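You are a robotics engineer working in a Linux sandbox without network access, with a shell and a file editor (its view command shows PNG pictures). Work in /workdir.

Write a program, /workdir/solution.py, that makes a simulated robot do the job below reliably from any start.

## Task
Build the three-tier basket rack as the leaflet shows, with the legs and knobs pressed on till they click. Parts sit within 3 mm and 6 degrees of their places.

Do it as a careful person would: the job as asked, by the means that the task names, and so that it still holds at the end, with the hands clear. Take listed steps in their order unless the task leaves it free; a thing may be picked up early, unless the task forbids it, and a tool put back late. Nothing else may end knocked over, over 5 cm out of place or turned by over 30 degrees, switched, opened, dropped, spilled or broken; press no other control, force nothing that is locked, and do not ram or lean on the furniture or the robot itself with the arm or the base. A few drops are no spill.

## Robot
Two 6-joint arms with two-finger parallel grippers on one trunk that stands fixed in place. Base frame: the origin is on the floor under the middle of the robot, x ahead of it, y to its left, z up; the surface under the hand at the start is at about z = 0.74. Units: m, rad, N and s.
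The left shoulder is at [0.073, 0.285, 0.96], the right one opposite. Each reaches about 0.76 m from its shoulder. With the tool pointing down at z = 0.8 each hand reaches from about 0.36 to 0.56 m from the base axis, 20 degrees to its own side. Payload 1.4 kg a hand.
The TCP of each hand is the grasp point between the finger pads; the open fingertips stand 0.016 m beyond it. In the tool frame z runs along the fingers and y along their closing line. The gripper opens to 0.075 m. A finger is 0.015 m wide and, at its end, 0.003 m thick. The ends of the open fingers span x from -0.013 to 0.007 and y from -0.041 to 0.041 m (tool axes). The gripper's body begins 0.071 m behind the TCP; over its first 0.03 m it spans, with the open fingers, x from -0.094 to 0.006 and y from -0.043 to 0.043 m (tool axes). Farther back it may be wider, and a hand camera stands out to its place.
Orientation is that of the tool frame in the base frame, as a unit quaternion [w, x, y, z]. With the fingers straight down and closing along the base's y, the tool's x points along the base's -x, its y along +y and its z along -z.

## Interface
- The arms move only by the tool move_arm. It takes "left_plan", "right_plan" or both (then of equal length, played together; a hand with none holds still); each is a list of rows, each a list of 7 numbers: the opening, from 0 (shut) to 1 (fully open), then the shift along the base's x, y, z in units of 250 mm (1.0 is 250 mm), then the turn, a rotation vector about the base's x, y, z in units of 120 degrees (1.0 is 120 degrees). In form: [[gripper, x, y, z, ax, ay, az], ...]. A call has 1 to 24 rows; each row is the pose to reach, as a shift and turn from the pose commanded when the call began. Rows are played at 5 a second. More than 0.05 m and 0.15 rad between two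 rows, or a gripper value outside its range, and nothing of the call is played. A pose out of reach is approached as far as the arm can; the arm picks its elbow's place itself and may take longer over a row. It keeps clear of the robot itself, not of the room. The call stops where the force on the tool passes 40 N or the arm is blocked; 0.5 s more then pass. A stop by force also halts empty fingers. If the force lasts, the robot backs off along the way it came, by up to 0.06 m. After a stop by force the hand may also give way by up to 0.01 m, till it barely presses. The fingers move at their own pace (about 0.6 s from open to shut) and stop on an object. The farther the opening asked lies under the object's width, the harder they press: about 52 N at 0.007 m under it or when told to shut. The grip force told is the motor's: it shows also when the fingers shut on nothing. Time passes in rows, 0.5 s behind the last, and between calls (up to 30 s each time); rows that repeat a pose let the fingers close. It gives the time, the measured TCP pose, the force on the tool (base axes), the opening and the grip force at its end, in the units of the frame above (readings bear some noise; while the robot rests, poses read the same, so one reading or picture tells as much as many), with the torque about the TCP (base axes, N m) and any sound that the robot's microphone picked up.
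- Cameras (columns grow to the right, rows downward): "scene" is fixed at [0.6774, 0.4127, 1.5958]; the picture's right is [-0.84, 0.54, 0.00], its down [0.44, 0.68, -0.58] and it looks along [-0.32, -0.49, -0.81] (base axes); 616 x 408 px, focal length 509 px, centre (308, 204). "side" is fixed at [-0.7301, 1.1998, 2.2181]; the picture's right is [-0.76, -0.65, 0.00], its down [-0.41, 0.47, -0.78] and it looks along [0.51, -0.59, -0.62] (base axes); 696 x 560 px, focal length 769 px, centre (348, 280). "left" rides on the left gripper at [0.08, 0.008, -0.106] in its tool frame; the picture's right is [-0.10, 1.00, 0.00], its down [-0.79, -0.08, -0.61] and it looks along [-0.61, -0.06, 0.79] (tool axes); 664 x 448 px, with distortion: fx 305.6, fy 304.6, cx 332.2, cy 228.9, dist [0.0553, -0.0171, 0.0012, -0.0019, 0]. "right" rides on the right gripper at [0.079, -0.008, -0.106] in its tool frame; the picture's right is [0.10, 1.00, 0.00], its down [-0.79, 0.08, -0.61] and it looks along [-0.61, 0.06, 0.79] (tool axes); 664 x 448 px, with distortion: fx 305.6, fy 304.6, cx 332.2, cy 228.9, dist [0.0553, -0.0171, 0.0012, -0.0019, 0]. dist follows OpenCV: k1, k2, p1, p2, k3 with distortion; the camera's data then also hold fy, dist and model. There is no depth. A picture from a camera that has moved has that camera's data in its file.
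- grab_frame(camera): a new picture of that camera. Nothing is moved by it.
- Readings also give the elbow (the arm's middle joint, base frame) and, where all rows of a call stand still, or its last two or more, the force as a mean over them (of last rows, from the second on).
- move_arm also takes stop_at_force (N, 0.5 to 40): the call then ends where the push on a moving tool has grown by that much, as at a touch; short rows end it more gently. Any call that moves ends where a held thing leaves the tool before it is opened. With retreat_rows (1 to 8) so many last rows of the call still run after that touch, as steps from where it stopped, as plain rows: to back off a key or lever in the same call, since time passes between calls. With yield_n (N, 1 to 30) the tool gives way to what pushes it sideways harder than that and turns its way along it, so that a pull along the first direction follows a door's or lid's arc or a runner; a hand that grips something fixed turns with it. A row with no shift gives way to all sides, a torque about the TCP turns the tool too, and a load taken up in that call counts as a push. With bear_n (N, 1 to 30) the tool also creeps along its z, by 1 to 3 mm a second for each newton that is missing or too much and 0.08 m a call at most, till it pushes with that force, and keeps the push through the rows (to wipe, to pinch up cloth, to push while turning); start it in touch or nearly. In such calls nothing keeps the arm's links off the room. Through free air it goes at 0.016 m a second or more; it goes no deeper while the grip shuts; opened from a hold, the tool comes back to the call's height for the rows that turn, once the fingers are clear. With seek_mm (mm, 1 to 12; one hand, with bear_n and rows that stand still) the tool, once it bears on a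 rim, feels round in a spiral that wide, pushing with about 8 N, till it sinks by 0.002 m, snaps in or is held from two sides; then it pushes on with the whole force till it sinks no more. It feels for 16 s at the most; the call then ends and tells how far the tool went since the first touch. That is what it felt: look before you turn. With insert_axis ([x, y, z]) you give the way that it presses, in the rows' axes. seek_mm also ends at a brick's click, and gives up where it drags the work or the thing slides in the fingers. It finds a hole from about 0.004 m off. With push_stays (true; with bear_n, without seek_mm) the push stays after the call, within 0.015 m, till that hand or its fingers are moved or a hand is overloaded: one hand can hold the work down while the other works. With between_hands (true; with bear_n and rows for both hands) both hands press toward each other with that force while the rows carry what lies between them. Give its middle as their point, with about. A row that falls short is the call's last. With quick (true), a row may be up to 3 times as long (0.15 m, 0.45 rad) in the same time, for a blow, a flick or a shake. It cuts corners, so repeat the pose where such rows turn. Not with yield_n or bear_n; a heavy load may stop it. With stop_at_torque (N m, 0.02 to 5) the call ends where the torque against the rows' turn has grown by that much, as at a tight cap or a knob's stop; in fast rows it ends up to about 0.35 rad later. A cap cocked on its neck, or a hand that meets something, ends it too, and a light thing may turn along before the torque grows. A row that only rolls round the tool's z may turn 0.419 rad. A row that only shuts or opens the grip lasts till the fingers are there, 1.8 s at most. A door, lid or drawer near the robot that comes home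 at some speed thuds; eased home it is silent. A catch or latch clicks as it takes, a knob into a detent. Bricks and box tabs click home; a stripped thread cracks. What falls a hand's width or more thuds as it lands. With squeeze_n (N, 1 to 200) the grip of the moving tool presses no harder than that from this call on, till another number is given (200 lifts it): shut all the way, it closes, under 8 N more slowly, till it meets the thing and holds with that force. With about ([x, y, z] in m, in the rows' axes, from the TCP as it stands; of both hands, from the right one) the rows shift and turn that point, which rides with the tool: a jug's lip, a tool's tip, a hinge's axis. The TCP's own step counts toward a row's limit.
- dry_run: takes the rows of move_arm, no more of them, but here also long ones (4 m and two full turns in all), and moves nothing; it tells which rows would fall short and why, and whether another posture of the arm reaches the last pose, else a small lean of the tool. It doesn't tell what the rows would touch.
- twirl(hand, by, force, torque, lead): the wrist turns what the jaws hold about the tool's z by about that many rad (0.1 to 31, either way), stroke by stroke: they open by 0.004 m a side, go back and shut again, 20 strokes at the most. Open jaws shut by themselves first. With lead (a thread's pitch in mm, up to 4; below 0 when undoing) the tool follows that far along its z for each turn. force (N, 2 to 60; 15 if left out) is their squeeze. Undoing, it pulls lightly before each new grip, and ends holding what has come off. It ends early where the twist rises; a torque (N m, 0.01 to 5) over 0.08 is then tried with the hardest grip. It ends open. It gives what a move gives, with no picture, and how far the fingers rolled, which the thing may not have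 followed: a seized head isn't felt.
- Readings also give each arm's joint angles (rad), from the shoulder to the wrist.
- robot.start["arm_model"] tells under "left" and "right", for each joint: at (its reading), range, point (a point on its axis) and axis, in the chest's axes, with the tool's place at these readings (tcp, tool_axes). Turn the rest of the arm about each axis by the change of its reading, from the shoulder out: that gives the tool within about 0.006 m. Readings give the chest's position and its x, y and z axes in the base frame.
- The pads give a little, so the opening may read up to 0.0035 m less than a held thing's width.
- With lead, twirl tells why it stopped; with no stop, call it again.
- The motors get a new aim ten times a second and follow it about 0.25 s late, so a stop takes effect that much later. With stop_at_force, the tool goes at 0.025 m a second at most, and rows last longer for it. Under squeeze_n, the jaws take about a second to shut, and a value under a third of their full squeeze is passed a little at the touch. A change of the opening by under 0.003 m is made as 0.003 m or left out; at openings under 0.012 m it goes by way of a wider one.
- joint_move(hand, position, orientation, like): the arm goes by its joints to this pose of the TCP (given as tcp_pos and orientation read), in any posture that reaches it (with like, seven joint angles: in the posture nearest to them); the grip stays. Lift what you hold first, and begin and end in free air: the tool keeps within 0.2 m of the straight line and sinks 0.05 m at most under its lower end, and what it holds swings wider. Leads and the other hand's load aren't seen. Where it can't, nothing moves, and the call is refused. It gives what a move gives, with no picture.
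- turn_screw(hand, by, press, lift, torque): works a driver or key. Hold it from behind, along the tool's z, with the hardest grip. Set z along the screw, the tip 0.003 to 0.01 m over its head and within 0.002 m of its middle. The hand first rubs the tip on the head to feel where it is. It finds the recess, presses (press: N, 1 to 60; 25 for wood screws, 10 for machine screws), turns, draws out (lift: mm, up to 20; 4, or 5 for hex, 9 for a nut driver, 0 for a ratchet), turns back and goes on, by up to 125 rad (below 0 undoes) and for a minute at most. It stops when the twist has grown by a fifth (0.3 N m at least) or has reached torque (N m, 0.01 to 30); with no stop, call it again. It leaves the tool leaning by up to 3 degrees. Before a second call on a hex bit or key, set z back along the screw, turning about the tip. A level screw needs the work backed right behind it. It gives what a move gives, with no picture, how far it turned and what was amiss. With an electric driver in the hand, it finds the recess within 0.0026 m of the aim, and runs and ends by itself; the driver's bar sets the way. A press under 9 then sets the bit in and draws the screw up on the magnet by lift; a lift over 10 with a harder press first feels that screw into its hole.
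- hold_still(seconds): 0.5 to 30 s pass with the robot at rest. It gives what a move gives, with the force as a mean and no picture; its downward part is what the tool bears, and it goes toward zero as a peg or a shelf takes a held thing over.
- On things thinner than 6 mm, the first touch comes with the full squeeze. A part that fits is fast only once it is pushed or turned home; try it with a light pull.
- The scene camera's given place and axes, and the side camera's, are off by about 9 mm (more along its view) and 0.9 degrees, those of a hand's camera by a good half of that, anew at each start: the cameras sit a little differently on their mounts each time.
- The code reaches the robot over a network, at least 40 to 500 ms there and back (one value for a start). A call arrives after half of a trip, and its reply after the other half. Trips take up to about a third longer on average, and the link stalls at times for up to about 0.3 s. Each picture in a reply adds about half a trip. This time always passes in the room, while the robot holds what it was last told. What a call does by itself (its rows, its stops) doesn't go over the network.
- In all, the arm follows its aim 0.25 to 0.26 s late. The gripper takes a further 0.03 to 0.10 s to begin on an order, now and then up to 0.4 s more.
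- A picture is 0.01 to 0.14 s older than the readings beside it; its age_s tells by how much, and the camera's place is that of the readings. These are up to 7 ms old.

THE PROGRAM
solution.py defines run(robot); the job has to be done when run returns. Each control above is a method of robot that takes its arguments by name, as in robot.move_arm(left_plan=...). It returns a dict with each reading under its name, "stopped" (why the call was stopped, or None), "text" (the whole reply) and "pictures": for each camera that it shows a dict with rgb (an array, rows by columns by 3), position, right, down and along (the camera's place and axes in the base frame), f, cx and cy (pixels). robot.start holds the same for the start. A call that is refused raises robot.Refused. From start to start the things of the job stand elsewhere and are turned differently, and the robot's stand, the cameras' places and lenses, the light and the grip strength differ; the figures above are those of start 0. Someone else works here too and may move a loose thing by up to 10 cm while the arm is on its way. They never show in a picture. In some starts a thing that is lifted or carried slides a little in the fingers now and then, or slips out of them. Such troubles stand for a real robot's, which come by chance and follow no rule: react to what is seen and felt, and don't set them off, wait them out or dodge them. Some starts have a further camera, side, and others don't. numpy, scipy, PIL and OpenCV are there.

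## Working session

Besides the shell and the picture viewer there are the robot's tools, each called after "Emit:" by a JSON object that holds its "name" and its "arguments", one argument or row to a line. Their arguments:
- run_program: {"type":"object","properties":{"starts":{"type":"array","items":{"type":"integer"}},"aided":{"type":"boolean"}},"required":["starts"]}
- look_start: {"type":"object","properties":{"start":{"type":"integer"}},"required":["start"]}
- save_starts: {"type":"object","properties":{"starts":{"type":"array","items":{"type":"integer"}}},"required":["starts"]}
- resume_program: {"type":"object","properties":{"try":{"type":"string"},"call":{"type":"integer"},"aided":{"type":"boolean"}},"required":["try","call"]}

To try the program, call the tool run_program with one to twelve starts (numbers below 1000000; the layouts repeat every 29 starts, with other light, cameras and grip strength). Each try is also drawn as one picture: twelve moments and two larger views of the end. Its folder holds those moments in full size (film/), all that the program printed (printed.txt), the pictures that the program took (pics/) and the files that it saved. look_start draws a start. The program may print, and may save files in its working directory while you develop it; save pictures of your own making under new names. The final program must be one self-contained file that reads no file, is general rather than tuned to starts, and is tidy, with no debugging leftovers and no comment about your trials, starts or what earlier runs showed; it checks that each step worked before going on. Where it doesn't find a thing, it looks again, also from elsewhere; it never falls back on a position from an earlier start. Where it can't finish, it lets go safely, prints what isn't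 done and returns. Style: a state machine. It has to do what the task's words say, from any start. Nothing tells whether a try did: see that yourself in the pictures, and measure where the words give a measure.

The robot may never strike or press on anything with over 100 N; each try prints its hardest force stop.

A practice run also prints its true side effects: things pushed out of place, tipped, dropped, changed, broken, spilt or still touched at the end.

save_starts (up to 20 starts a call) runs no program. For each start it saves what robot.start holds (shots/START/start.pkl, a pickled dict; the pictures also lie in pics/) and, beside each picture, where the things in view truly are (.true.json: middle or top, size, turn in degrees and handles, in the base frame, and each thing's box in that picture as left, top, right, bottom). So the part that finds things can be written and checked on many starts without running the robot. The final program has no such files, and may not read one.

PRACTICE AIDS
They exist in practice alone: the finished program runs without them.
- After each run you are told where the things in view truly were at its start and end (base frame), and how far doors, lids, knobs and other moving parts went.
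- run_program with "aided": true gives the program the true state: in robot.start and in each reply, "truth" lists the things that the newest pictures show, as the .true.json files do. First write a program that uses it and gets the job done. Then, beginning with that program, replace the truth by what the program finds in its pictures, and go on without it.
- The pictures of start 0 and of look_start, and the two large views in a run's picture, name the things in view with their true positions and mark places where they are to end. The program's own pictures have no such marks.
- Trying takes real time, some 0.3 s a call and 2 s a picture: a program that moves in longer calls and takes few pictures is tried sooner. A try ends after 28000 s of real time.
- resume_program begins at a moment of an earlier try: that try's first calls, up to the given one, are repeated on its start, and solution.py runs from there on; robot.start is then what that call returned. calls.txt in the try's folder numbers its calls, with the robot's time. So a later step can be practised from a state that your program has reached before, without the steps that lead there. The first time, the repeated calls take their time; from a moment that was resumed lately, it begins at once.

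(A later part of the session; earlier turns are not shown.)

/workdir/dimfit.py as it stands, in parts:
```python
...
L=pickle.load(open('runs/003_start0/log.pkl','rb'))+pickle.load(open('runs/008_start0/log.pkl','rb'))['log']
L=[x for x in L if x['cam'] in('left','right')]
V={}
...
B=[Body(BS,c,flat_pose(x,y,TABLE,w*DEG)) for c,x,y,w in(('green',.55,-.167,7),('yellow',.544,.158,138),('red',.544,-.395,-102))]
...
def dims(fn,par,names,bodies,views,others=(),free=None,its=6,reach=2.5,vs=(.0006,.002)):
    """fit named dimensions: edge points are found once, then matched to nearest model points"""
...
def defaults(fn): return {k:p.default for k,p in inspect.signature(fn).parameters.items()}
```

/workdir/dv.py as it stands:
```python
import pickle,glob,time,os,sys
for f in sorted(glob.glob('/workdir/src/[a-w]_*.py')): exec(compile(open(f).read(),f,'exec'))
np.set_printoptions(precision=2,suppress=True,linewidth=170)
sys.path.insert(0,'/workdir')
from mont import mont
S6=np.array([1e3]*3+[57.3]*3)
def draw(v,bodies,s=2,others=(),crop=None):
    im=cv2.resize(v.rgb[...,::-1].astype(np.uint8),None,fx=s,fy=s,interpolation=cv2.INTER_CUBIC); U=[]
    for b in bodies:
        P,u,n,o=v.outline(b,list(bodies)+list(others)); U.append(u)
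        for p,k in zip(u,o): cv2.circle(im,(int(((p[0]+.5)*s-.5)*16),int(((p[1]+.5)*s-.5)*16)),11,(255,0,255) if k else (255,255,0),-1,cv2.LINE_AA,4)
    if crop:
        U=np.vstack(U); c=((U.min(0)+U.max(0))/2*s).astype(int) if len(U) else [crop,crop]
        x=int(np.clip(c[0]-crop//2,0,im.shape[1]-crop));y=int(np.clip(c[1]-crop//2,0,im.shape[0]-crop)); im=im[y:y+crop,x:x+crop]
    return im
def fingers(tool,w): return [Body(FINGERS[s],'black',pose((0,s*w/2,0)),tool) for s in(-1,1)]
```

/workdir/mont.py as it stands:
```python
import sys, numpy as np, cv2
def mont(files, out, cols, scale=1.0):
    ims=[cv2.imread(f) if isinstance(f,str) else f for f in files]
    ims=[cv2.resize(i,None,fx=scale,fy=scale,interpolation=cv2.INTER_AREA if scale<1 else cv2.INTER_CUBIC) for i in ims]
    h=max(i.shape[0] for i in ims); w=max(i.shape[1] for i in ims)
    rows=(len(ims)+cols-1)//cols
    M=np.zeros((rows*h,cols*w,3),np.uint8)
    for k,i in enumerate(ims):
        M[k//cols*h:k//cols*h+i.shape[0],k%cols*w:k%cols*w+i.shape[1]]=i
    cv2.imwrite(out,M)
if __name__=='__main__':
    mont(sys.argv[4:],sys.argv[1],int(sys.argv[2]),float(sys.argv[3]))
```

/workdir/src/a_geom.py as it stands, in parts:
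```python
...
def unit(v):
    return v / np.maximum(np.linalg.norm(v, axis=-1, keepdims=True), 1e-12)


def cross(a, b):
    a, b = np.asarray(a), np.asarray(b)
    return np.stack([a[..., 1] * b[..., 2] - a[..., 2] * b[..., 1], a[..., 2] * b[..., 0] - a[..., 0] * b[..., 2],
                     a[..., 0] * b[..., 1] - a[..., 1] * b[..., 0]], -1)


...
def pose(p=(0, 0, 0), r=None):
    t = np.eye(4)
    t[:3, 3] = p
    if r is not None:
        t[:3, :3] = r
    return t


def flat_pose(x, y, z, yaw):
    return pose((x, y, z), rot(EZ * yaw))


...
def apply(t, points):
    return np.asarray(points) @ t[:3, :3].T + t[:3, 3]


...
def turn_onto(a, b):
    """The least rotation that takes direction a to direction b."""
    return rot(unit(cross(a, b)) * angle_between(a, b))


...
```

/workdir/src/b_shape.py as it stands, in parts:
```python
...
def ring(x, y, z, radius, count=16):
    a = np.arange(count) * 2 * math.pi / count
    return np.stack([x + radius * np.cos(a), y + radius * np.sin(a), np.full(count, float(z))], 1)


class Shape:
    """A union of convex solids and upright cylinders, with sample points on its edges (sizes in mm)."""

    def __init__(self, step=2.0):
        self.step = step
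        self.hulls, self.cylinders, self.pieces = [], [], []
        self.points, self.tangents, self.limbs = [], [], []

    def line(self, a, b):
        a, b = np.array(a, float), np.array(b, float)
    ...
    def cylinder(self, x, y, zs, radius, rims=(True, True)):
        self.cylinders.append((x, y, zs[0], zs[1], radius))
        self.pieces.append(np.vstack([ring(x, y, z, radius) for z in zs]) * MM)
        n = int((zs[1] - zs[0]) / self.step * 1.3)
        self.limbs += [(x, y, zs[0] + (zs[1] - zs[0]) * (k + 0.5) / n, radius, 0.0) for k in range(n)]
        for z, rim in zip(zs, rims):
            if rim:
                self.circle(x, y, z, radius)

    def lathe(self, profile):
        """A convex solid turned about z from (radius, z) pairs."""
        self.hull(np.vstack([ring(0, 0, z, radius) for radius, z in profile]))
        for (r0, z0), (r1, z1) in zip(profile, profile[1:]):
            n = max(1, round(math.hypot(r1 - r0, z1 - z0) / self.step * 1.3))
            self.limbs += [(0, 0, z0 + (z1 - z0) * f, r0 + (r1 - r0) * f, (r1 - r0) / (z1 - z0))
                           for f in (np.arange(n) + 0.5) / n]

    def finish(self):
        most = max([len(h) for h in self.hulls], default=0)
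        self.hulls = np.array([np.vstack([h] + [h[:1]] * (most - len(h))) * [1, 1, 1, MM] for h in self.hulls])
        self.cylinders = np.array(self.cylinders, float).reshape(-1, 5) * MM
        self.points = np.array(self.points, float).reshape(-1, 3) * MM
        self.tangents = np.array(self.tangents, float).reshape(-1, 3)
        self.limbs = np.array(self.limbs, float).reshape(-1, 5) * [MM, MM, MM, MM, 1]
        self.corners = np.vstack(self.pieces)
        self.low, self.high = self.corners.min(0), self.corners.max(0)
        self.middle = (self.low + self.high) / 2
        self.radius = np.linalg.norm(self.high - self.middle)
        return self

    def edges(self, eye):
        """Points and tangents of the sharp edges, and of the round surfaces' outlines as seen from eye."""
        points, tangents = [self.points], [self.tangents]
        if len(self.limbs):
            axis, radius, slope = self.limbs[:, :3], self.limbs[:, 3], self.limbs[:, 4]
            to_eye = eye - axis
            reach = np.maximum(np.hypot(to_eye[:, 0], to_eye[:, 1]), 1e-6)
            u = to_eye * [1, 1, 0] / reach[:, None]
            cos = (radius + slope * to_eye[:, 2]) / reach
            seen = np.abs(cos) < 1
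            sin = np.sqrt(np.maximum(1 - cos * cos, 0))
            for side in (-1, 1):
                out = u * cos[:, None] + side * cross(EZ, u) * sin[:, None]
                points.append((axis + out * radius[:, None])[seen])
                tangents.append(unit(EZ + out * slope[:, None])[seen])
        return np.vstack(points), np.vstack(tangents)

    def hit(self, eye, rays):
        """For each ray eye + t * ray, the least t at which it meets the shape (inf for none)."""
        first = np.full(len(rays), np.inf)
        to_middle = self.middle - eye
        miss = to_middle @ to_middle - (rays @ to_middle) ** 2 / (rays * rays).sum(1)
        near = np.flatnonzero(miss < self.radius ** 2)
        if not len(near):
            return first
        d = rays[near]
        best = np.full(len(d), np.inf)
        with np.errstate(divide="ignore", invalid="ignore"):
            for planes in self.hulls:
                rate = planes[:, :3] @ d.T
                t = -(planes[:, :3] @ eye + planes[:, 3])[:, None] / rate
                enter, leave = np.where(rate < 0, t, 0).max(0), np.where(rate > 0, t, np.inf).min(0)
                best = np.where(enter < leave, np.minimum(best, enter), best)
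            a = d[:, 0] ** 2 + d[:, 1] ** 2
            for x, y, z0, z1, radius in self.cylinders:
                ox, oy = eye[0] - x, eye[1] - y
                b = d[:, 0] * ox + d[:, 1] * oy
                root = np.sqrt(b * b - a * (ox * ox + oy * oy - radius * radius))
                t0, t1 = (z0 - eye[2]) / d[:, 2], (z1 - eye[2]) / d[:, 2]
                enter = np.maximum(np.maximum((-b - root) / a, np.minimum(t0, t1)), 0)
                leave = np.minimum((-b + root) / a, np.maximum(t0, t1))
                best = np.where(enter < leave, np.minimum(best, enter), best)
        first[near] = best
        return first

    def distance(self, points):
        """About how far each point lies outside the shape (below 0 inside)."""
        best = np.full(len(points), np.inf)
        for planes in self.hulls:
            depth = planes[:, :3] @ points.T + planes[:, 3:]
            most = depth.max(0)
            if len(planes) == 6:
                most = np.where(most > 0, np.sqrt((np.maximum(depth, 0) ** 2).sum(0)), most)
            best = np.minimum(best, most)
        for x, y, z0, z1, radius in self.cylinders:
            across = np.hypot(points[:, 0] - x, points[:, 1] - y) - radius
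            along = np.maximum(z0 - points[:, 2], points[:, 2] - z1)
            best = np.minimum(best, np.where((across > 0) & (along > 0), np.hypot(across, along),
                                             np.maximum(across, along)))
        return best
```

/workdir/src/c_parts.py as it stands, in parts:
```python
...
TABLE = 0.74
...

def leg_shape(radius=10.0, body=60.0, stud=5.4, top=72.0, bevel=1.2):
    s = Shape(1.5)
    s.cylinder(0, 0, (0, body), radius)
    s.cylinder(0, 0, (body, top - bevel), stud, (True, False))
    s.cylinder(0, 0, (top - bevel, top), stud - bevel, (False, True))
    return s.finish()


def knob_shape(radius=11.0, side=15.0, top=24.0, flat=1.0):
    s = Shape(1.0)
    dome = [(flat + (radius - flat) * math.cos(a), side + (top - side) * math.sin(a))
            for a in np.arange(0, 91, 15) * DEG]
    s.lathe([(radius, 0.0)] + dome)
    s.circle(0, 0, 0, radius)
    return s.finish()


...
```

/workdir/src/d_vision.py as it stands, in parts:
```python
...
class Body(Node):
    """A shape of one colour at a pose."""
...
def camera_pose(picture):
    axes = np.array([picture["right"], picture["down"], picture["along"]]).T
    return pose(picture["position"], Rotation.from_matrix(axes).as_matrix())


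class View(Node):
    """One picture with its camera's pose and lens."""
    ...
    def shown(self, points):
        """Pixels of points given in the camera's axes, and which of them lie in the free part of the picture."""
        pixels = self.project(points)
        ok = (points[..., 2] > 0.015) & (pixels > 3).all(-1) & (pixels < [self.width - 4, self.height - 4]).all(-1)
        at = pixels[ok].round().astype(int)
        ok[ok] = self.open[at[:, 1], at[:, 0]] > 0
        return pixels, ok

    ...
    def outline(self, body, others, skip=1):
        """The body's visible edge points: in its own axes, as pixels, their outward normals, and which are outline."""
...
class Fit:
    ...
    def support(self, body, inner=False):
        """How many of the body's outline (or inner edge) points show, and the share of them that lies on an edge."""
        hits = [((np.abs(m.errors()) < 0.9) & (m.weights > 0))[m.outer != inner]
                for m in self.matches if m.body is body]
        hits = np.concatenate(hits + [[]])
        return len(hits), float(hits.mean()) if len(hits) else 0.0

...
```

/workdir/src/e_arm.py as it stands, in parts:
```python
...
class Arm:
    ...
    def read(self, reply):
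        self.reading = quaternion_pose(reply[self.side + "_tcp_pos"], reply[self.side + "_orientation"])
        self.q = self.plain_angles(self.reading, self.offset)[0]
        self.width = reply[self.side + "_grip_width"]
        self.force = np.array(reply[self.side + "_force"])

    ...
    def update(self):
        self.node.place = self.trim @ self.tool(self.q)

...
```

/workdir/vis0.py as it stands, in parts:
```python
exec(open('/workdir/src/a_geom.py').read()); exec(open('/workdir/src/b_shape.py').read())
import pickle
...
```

View /workdir/tmp/m.png

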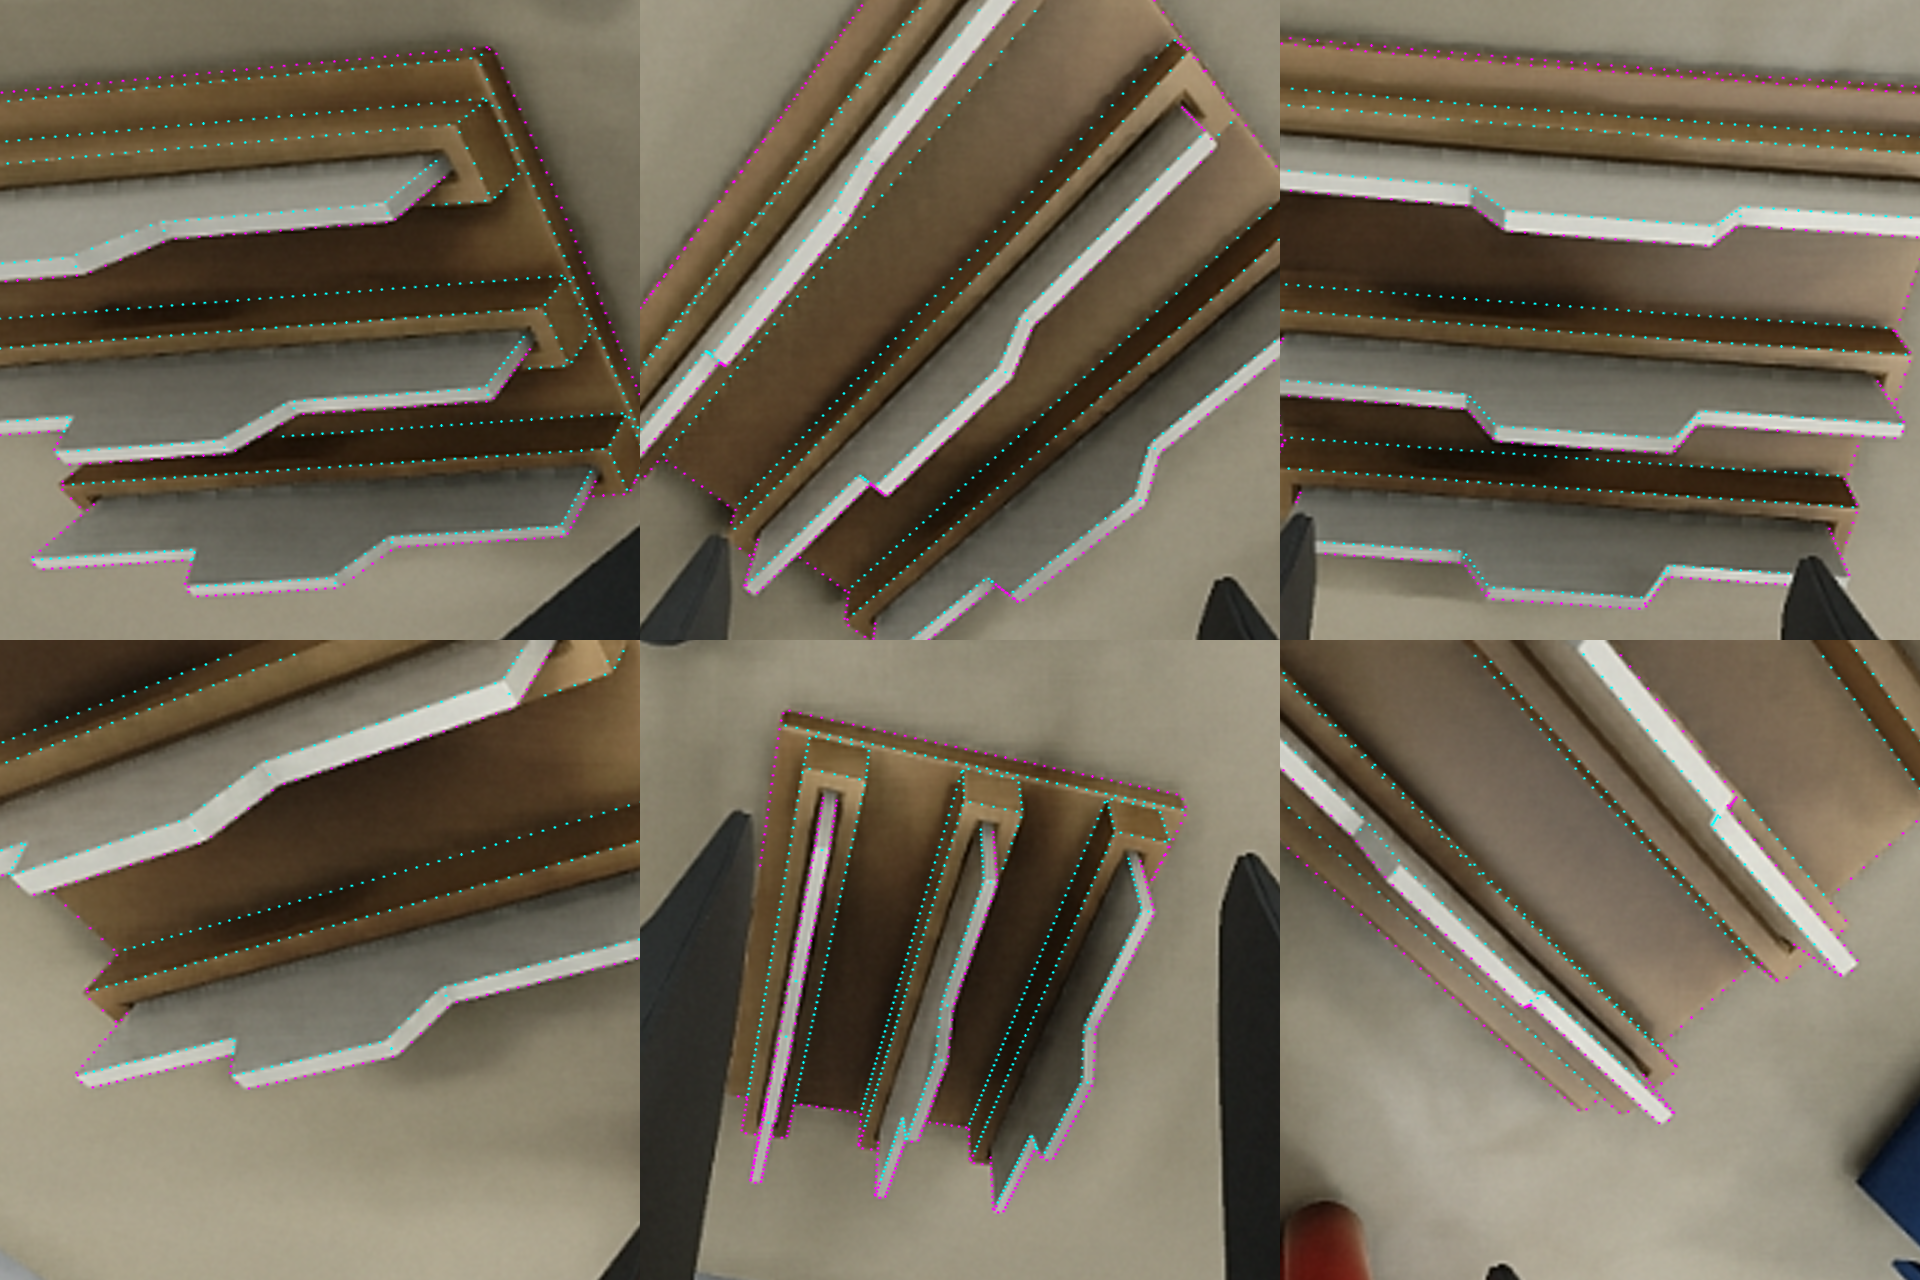

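```bash
cd /workdir && sed -i 's/def holder_shape(.*/def holder_shape(half=67.8, wide=50.0, base=7.6, pitch=36.0, pocket=6.9, top=21.7, length=66.5):/; s/def divider_shape(.*/def divider_shape(half=60.6, thick=1.5, top=34.0, tab=46.0, tab_foot=22.0, tab_top=16.0):/' src/c_parts.py && cat > t18.py <<'E'
exec(open('dimfit.py').read())
lp=defaults(leg_shape); LS=leg_shape(**lp)
T=[t for t in L[-1]['truth'] if t['name']=='rack leg']
vs=[V[i] for i in(9,10,11,12,17,18,19,26,34,35)]
legs=[]
for t in T:
    r=[]
    for w in range(0,360,90):
        b=Body(LS,'white',flat_pose(*t['centre'][:2],.75,(t['yaw']+w)*DEG)@pose((0,0,0),rot(EY*np.pi/2))@pose((0,0,-.036)))
        f=Fit(vs,{b:[.003,.003,1e-5,1e-5,1e-5,.05]},[b],B,reach=4); r.append((f.support(b)[1],w,b))
    print([(round(a,2),w) for a,w,_ in r]); legs.append(max(r)[2])
free={b:[.003,.003,1e-4,1e-3,1e-3,.05] for b in legs}; free.update({v:[.001]*3+[.004]*3 for v in vs}); free.update({b:[.0005,.0005,1e-5,1e-5,1e-5,.005] for b in B})
dims(leg_shape,lp,['radius','body','stud','top'],legs,vs,B,free,its=3,reach=2.5)
ims=[]
for i in(11,17,35,34):
    v=V[i]; ls=sorted(legs,key=lambda b:-len(v.outline(b,[])[0])/np.linalg.norm(b.place[:3,3]-v.place[:3,3]))[:2]
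    ims+=[draw(v,[b],4,crop=480) for b in ls]
# knobs
kp=defaults(knob_shape); K=[]
for i,u in((11,(95,48)),(11,(27,107)),(12,(210,133)),(13,(98,71)),(12,(105,12))):
    d=V[i].ray(np.array(u)/.55); e=V[i].place[:3,3]; p=e+d*(.752-e[2])/d[2]; print(p*1e3); K.append(p)
knobs=[Body(knob_shape(**kp),'black',pose((*K[k][:2],TABLE))) for k in(0,1,3)]
vs=[V[i] for i in(11,12,13,15,16,24,25,26,27,29)]
free={b:[.003,.003,1e-5,1e-5,1e-5,1e-5] for b in knobs}
Fit(vs,free,knobs,B,reach=12)
free.update({v:[.0005]*3+[.002]*3 for v in vs}); free.update({b:[.0005,.0005,1e-5,1e-5,1e-5,.005] for b in B})
dims(knob_shape,kp,list(kp),knobs,vs,B,free,its=5,reach=2.5)
for i,k in((11,0),(11,1),(16,0),(16,1),(24,1),(25,1),(26,0),(27,2)): ims.append(draw(V[i],[knobs[k]],6,crop=480))
mont(ims,'tmp/m.png',4,1)
E
python3 t18.py | sed 's/np.float64//g'
```

```text
[(0.78, 0), (0.16, 90), (0.62, 180), (0.13, 270)]
[(0.93, 0), (0.05, 90), (0.64, 180), (0.04, 270)]
[(0.92, 0), (0.02, 90), (0.72, 180), (0.02, 270)]
[(0.91, 0), (0.12, 90), (0.55, 180), (0.09, 270)]
[(0.81, 0), (0.05, 90), (0.57, 180), (0.04, 270)]
[(0.72, 0), (0.1, 90), (0.49, 180), (0.13, 270)]
[(0.8, 0), (0.06, 90), (0.54, 180), (0.06, 270)]
[(0.9, 0), (0.04, 90), (0.63, 180), (0.03, 270)]
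{'radius': ((10.01), (0.02)), 'body': ((59.65), (0.09)), 'stud': ((5.5), (0.03)), 'top': ((71.74), (0.11))} [(1307, 0.8928844682478959), (213, 0.9107981220657277), (454, 0.9581497797356828), (974, 0.8870636550308009), (744, 0.9838709677419355), (721, 0.8765603328710125), (1092, 0.8901098901098901), (273, 0.9157509157509157)]
[ 339.43 -241.24  752.  ]
[ 411.42 -338.63  752.  ]
[ 407.98 -342.13  752.  ]
[ 267.17 -452.3   752.  ]
[ 271.   -456.72  752.  ]
{'radius': ((10.7), (0.02)), 'side': ((16.39), (0.05)), 'top': ((23.53), (0.48)), 'flat': ((2.06), (1.17))} [(496, 0.8991935483870968), (960, 0.9166666666666666), (297, 0.8619528619528619)]
```

View /workdir/tmp/m.png

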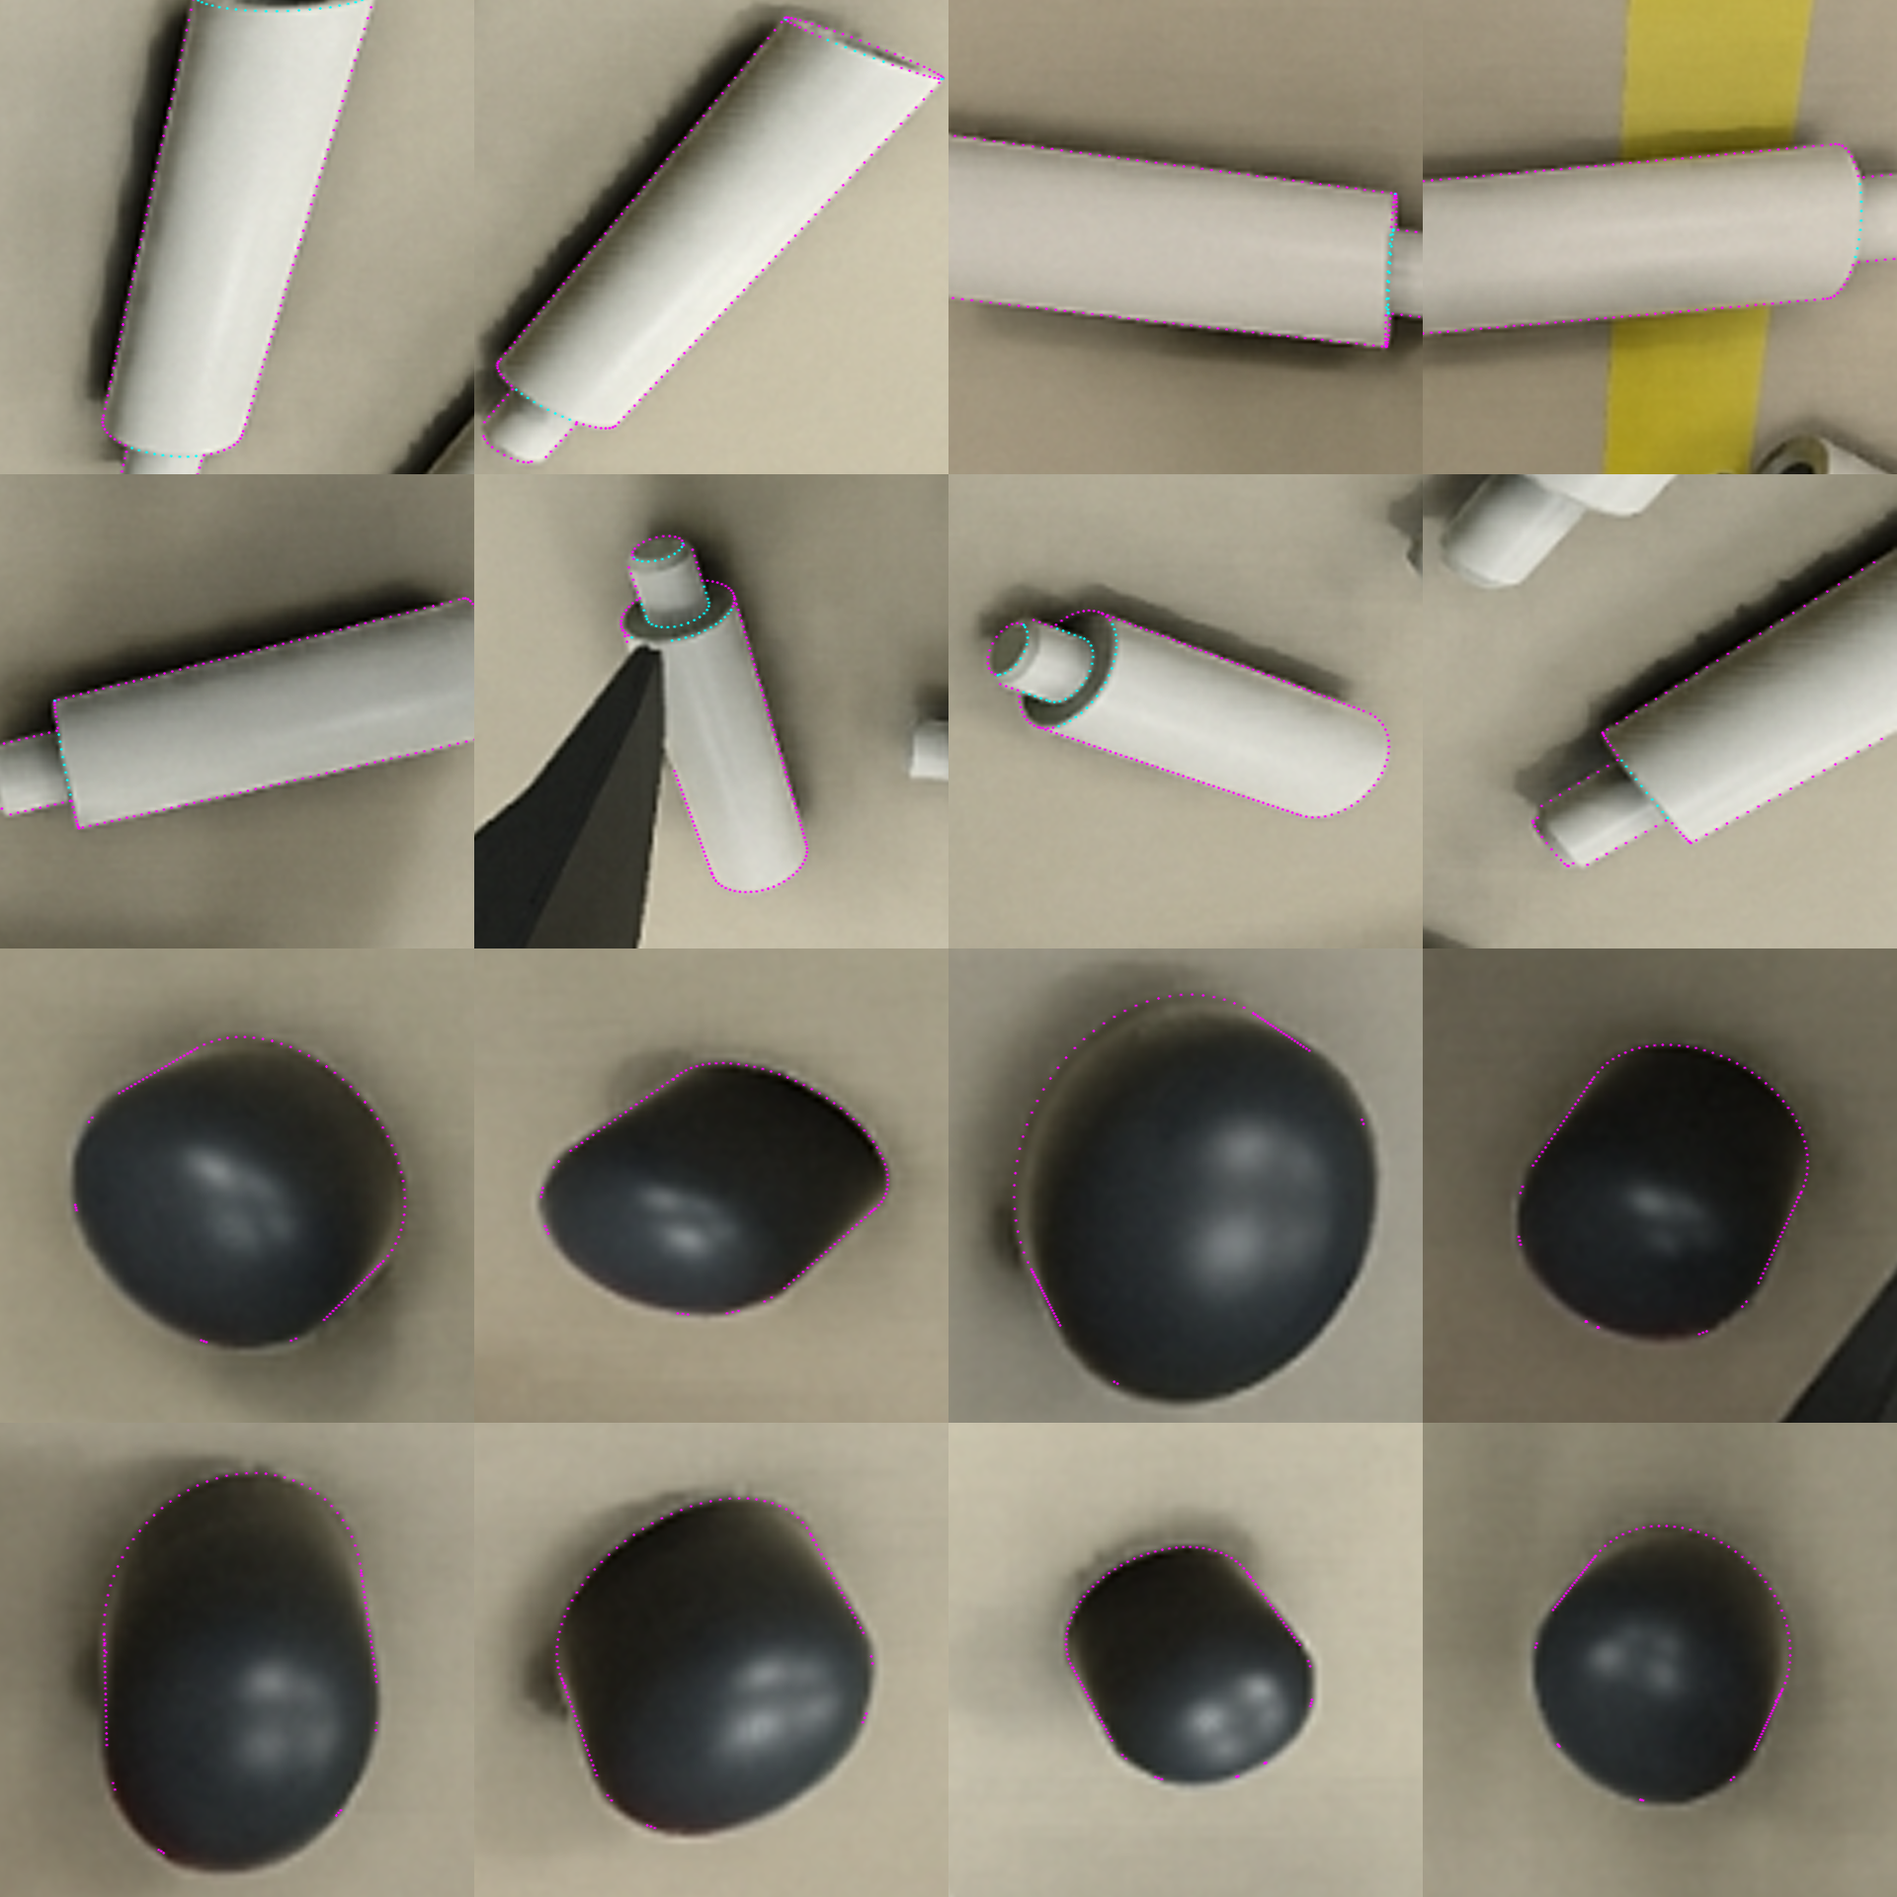

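```bash
cd /workdir && python3 - <<'E'
s=open('src/b_shape.py').read()
a=s.index('    def lathe'); b=s.index('    def finish')
s=s[:a]+'''    def dome(self, z, radius, height):
        """An ellipsoid on the z axis."""
        self.domes.append((np.array([0, 0, z]) * MM, np.array([radius, radius, height]) * MM))
        self.pieces.append(np.vstack([ring(0, 0, z + height * math.sin(a), radius * math.cos(a))
                                      for a in np.arange(0, 81, 20) * DEG]) * MM)

'''+s[b:]
s=s.replace('self.hulls, self.cylinders, self.pieces = [], [], []','self.hulls, self.cylinders, self.domes, self.pieces = [], [], [], []')
s=s.replace('"""A union of convex solids and upright cylinders, with','"""A union of convex solids, upright cylinders and domes, with')
s=s.replace('/ n, radius, 0.0) for k in range(n)]','/ n, radius) for k in range(n)]')
s=s.replace("reshape(-1, 5) * [MM, MM, MM, MM, 1]","reshape(-1, 4) * MM")
a=s.index('        if len(self.limbs):'); b=s.index('        return np.vstack(points)')
s=s[:a]+'''        if len(self.limbs):
            axis, radius = self.limbs[:, :3], self.limbs[:, 3:]
            to_eye = (eye - axis) * [1, 1, 0]
            cos = np.minimum(radius / np.maximum(np.linalg.norm(to_eye, axis=1, keepdims=True), 1e-6), 1)
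            for side in (-1, 1):
                points.append(axis + radius * (unit(to_eye) * cos + side * cross(EZ, unit(to_eye)) * np.sqrt(1 - cos ** 2)))
                tangents.append(np.tile(EZ, (len(axis), 1)))
        for centre, radii in self.domes:
            to_eye = (eye - centre) / radii
            cos, around = min(1 / np.linalg.norm(to_eye), 1), ring(0, 0, 0, 1, 70) @ turn_onto(EZ, to_eye).T
            points.append(centre + (unit(to_eye) * cos + around * math.sqrt(1 - cos * cos)) * radii)
            tangents.append(unit(cross(to_eye, around) * radii))
'''+s[b:]
s=s.replace('''        first[near] = best
''','''            for centre, radii in self.domes:
                o, e = (eye - centre) / radii, d / radii
                a, b = (e * e).sum(1), e @ o
                best = np.fmin(best, (-b - np.sqrt(b * b - a * (o @ o - 1))) / a)
        first[near] = best
''')
s=s.replace('''                                             np.maximum(across, along)))
''','''                                             np.maximum(across, along)))
        for centre, radii in self.domes:
            best = np.minimum(best, (np.linalg.norm((points - centre) / radii, axis=1) - 1) * radii[2])
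''')
open('src/b_shape.py','w').write(s)
s=open('src/c_parts.py').read()
a=s.index('def knob_shape'); b=s.index('def divider_shape')
s=s[:a]+'''def knob_shape(radius=10.8, side=16.0, top=24.0):
    s = Shape(1.0)
    s.cylinder(0, 0, (0, side), radius, (True, False))
    s.dome(side, radius, top - side)
    return s.finish()


'''+s[b:]
s=s.replace('body=60.0, stud=5.4, top=72.0','body=59.7, stud=5.5, top=71.7')
open('src/c_parts.py','w').write(s)
E
cat > t18.py <<'E'
exec(open('dimfit.py').read())
kp=defaults(knob_shape); K=[(.3394,-.2412),(.410,-.340),(.268,-.453)]
knobs=[Body(knob_shape(**kp),'black',pose((*k,TABLE))) for k in K]
vs=[V[i] for i in(11,12,13,15,16,24,25,26,27,29)]
free={b:[.003,.003,1e-5,1e-5,1e-5,1e-5] for b in knobs}
Fit(vs,free,knobs,B,reach=12)
free.update({v:[.0005]*3+[.002]*3 for v in vs}); free.update({b:[.0005,.0005,1e-5,1e-5,1e-5,.005] for b in B})
dims(knob_shape,kp,list(kp),knobs,vs,B,free,its=5,reach=2.5)
ims=[]
for i,k in((11,0),(11,1),(16,0),(16,1)): ims.append(draw(V[i],[knobs[k]],6,crop=480))
for i,k,sy in((31,2,1),(31,2,-1),(32,0,1),(32,0,-1),(8,0,1),(8,0,-1),(33,2,1),(33,2,-1),(25,2,1),(25,2,-1),(28,2,1),(24,2,1),(10,0,1)):
    v=V[i]; u,ok=v.shown(apply(inv(v.place)@B[k].place,[[0,sy*.06,.028]]))
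    if not ok[0]: continue
    im=draw(v,[B[k]],6); c=(u[0]*6).astype(int); x=np.clip(c[0]-240,0,im.shape[1]-480); y=np.clip(c[1]-240,0,im.shape[0]-480); im=im[y:y+480,x:x+480].astype(float); im=np.clip(255*(im/255)**.6,0,255).astype(np.uint8); cv2.putText(im,f'{i} {sy}',(5,25),0,.8,(255,255,255),2); ims.append(im)
mont(ims,'tmp/m.png',4,1)
E
python3 t18.py | sed 's/np.float64//g'
```

```text
{'radius': ((10.78), (0.02)), 'side': ((16.03), (0.22)), 'top': ((24.03), (0.19))} [(615, 0.9333333333333333), (1185, 0.9324894514767933), (398, 0.8793969849246231)]
```

View /workdir/tmp/m.png

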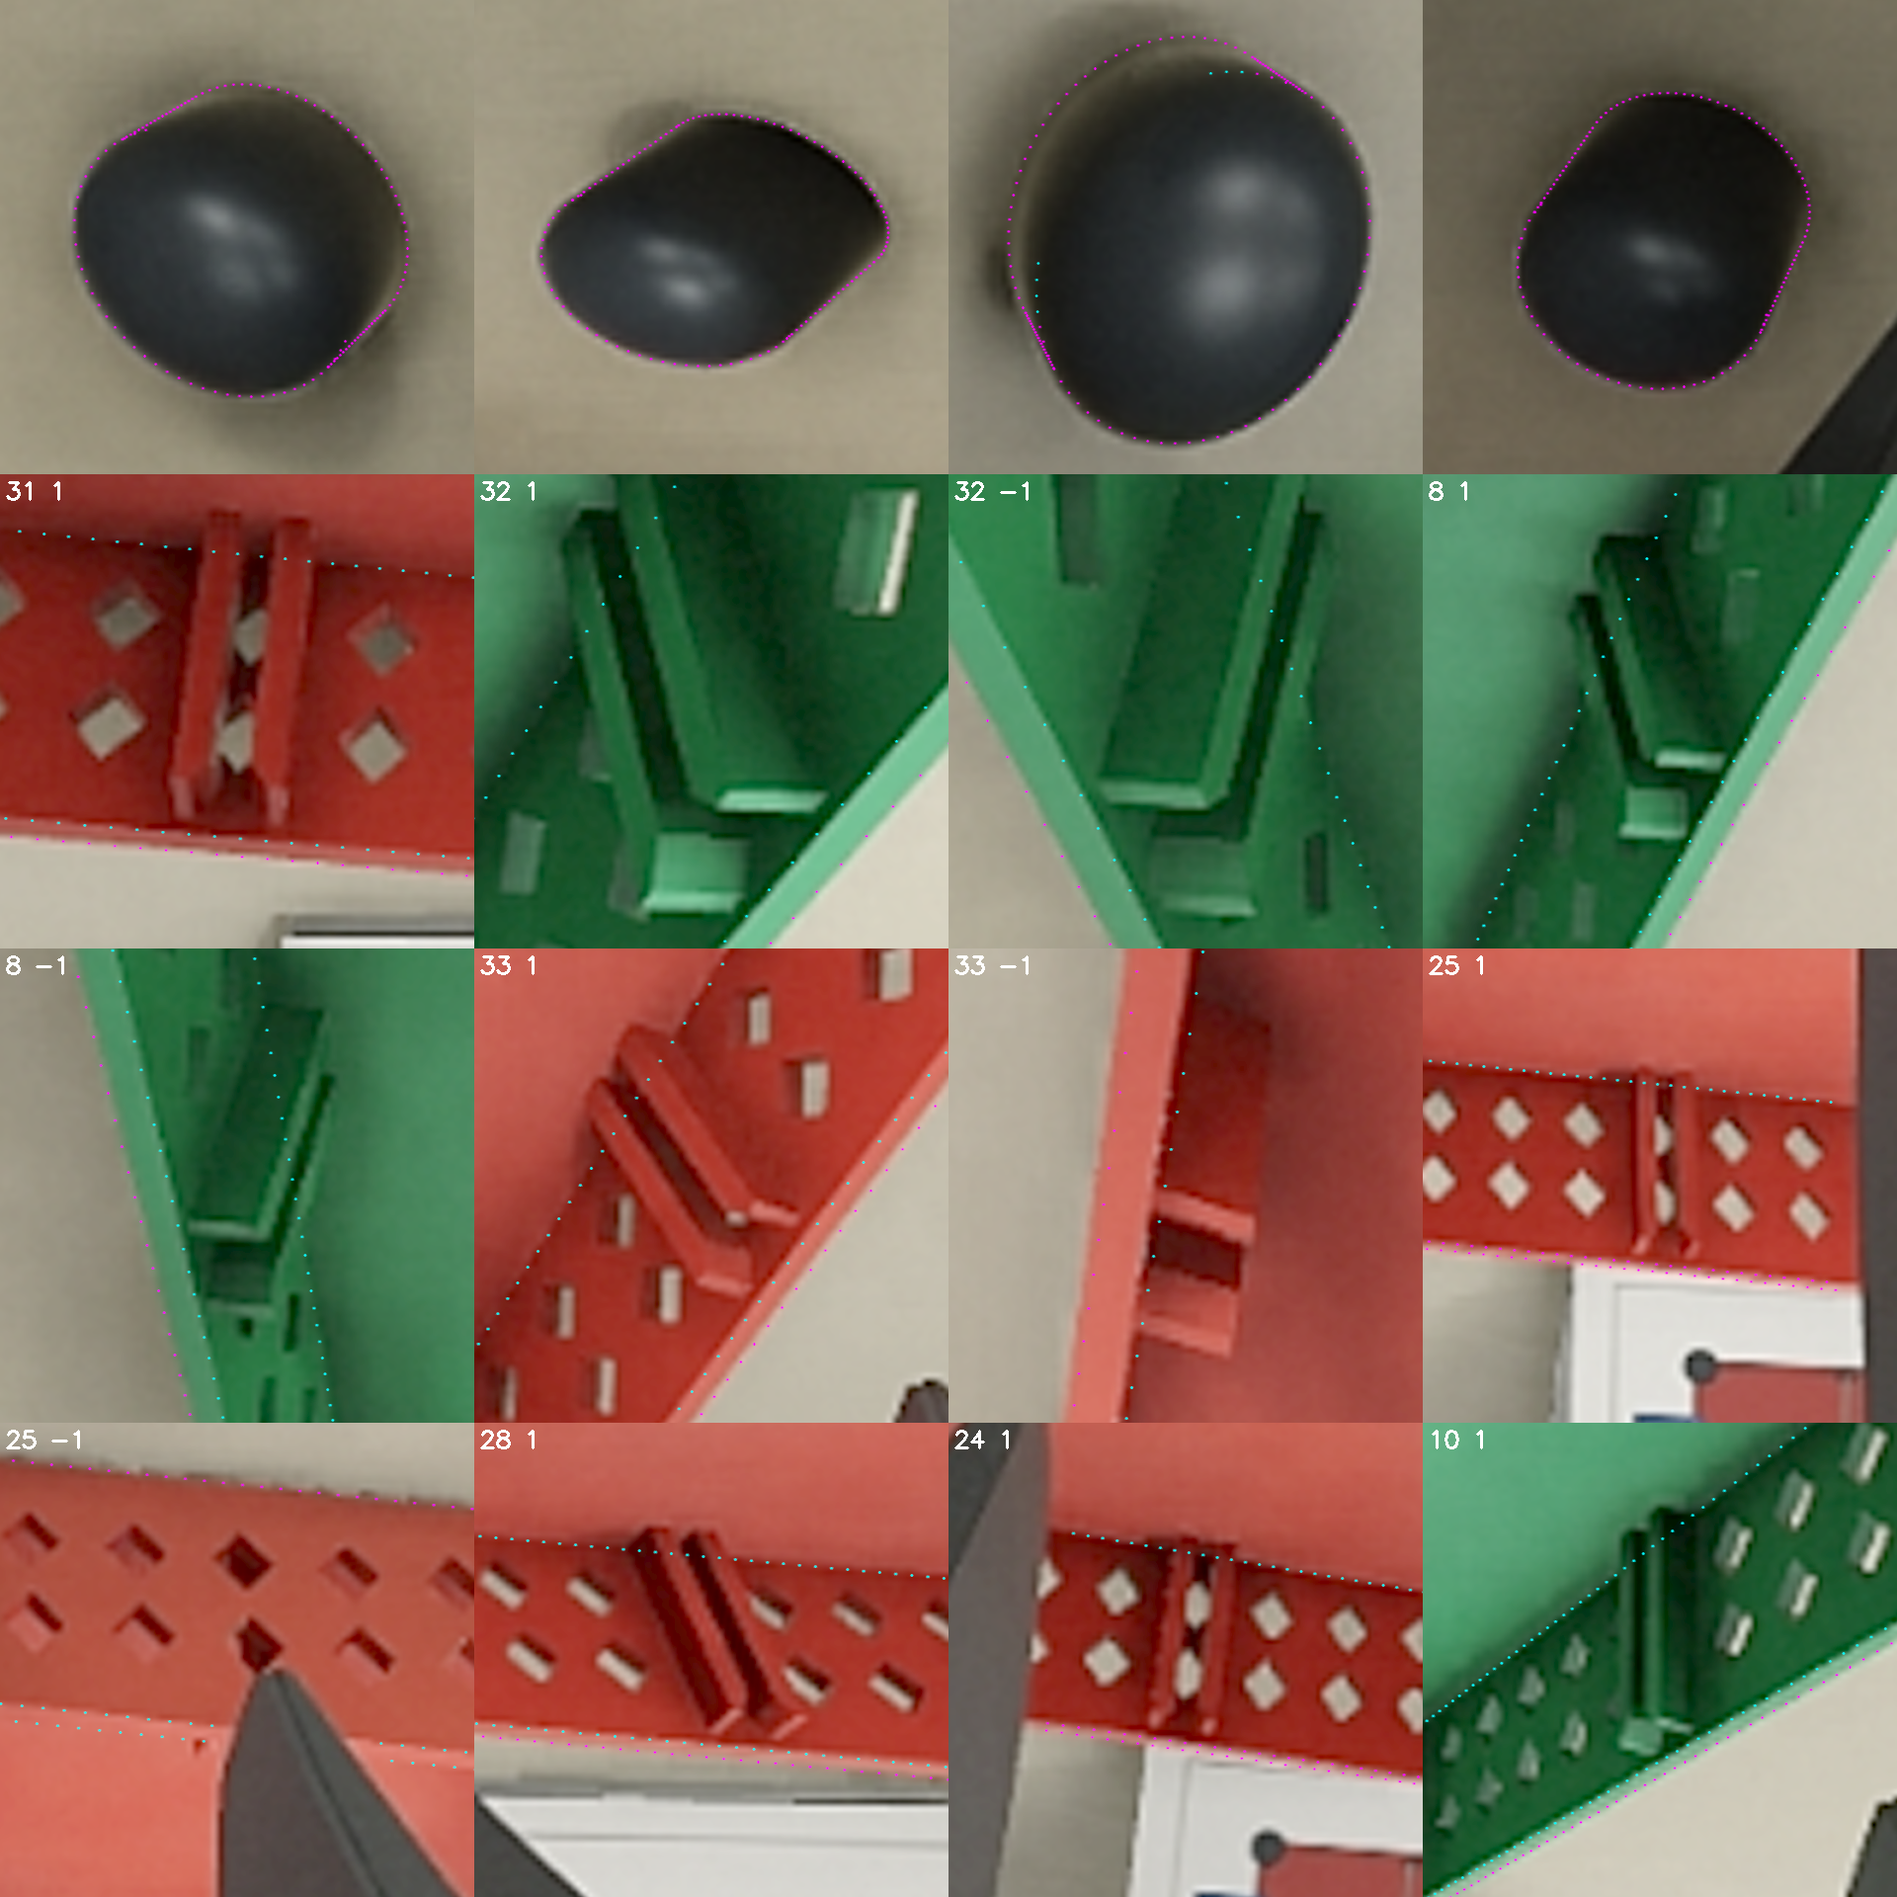

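```bash
cd /workdir && cat > t19.py <<'E'
exec(open('dv.py').read())
st=pickle.load(open('shots/0/start.pkl','rb')); A={h:Arm(h,st) for h in('left','right')}
print([a.foot for a in A.values()],A['left'].limits.T)
s=Shape(6); s.box((-200,150),(-380,380),(880,900)); s.cylinder(53,285,(900,1000),55); s.cylinder(53,-285,(900,1000),55); s.finish()
ims=[]
for c in('scene','side'):
    p=st['pictures'][c]; v=View(p,camera_pose(p)); im=draw(v,[Body(s,'black',np.eye(4))],1.5 if c=='side' else 1.7); ims.append(im)
mont(ims,'tmp/m.png',2,1)
E
python3 t19.py
```

```text
[array([0.06, 0.3 , 0.96]), array([ 0.06, -0.3 ,  0.96])] [[-3.02 -1.54 -0.21 -1.3  -1.54 -2.06]
 [ 2.58  2.06  2.81  1.78  1.54  2.06]]
```

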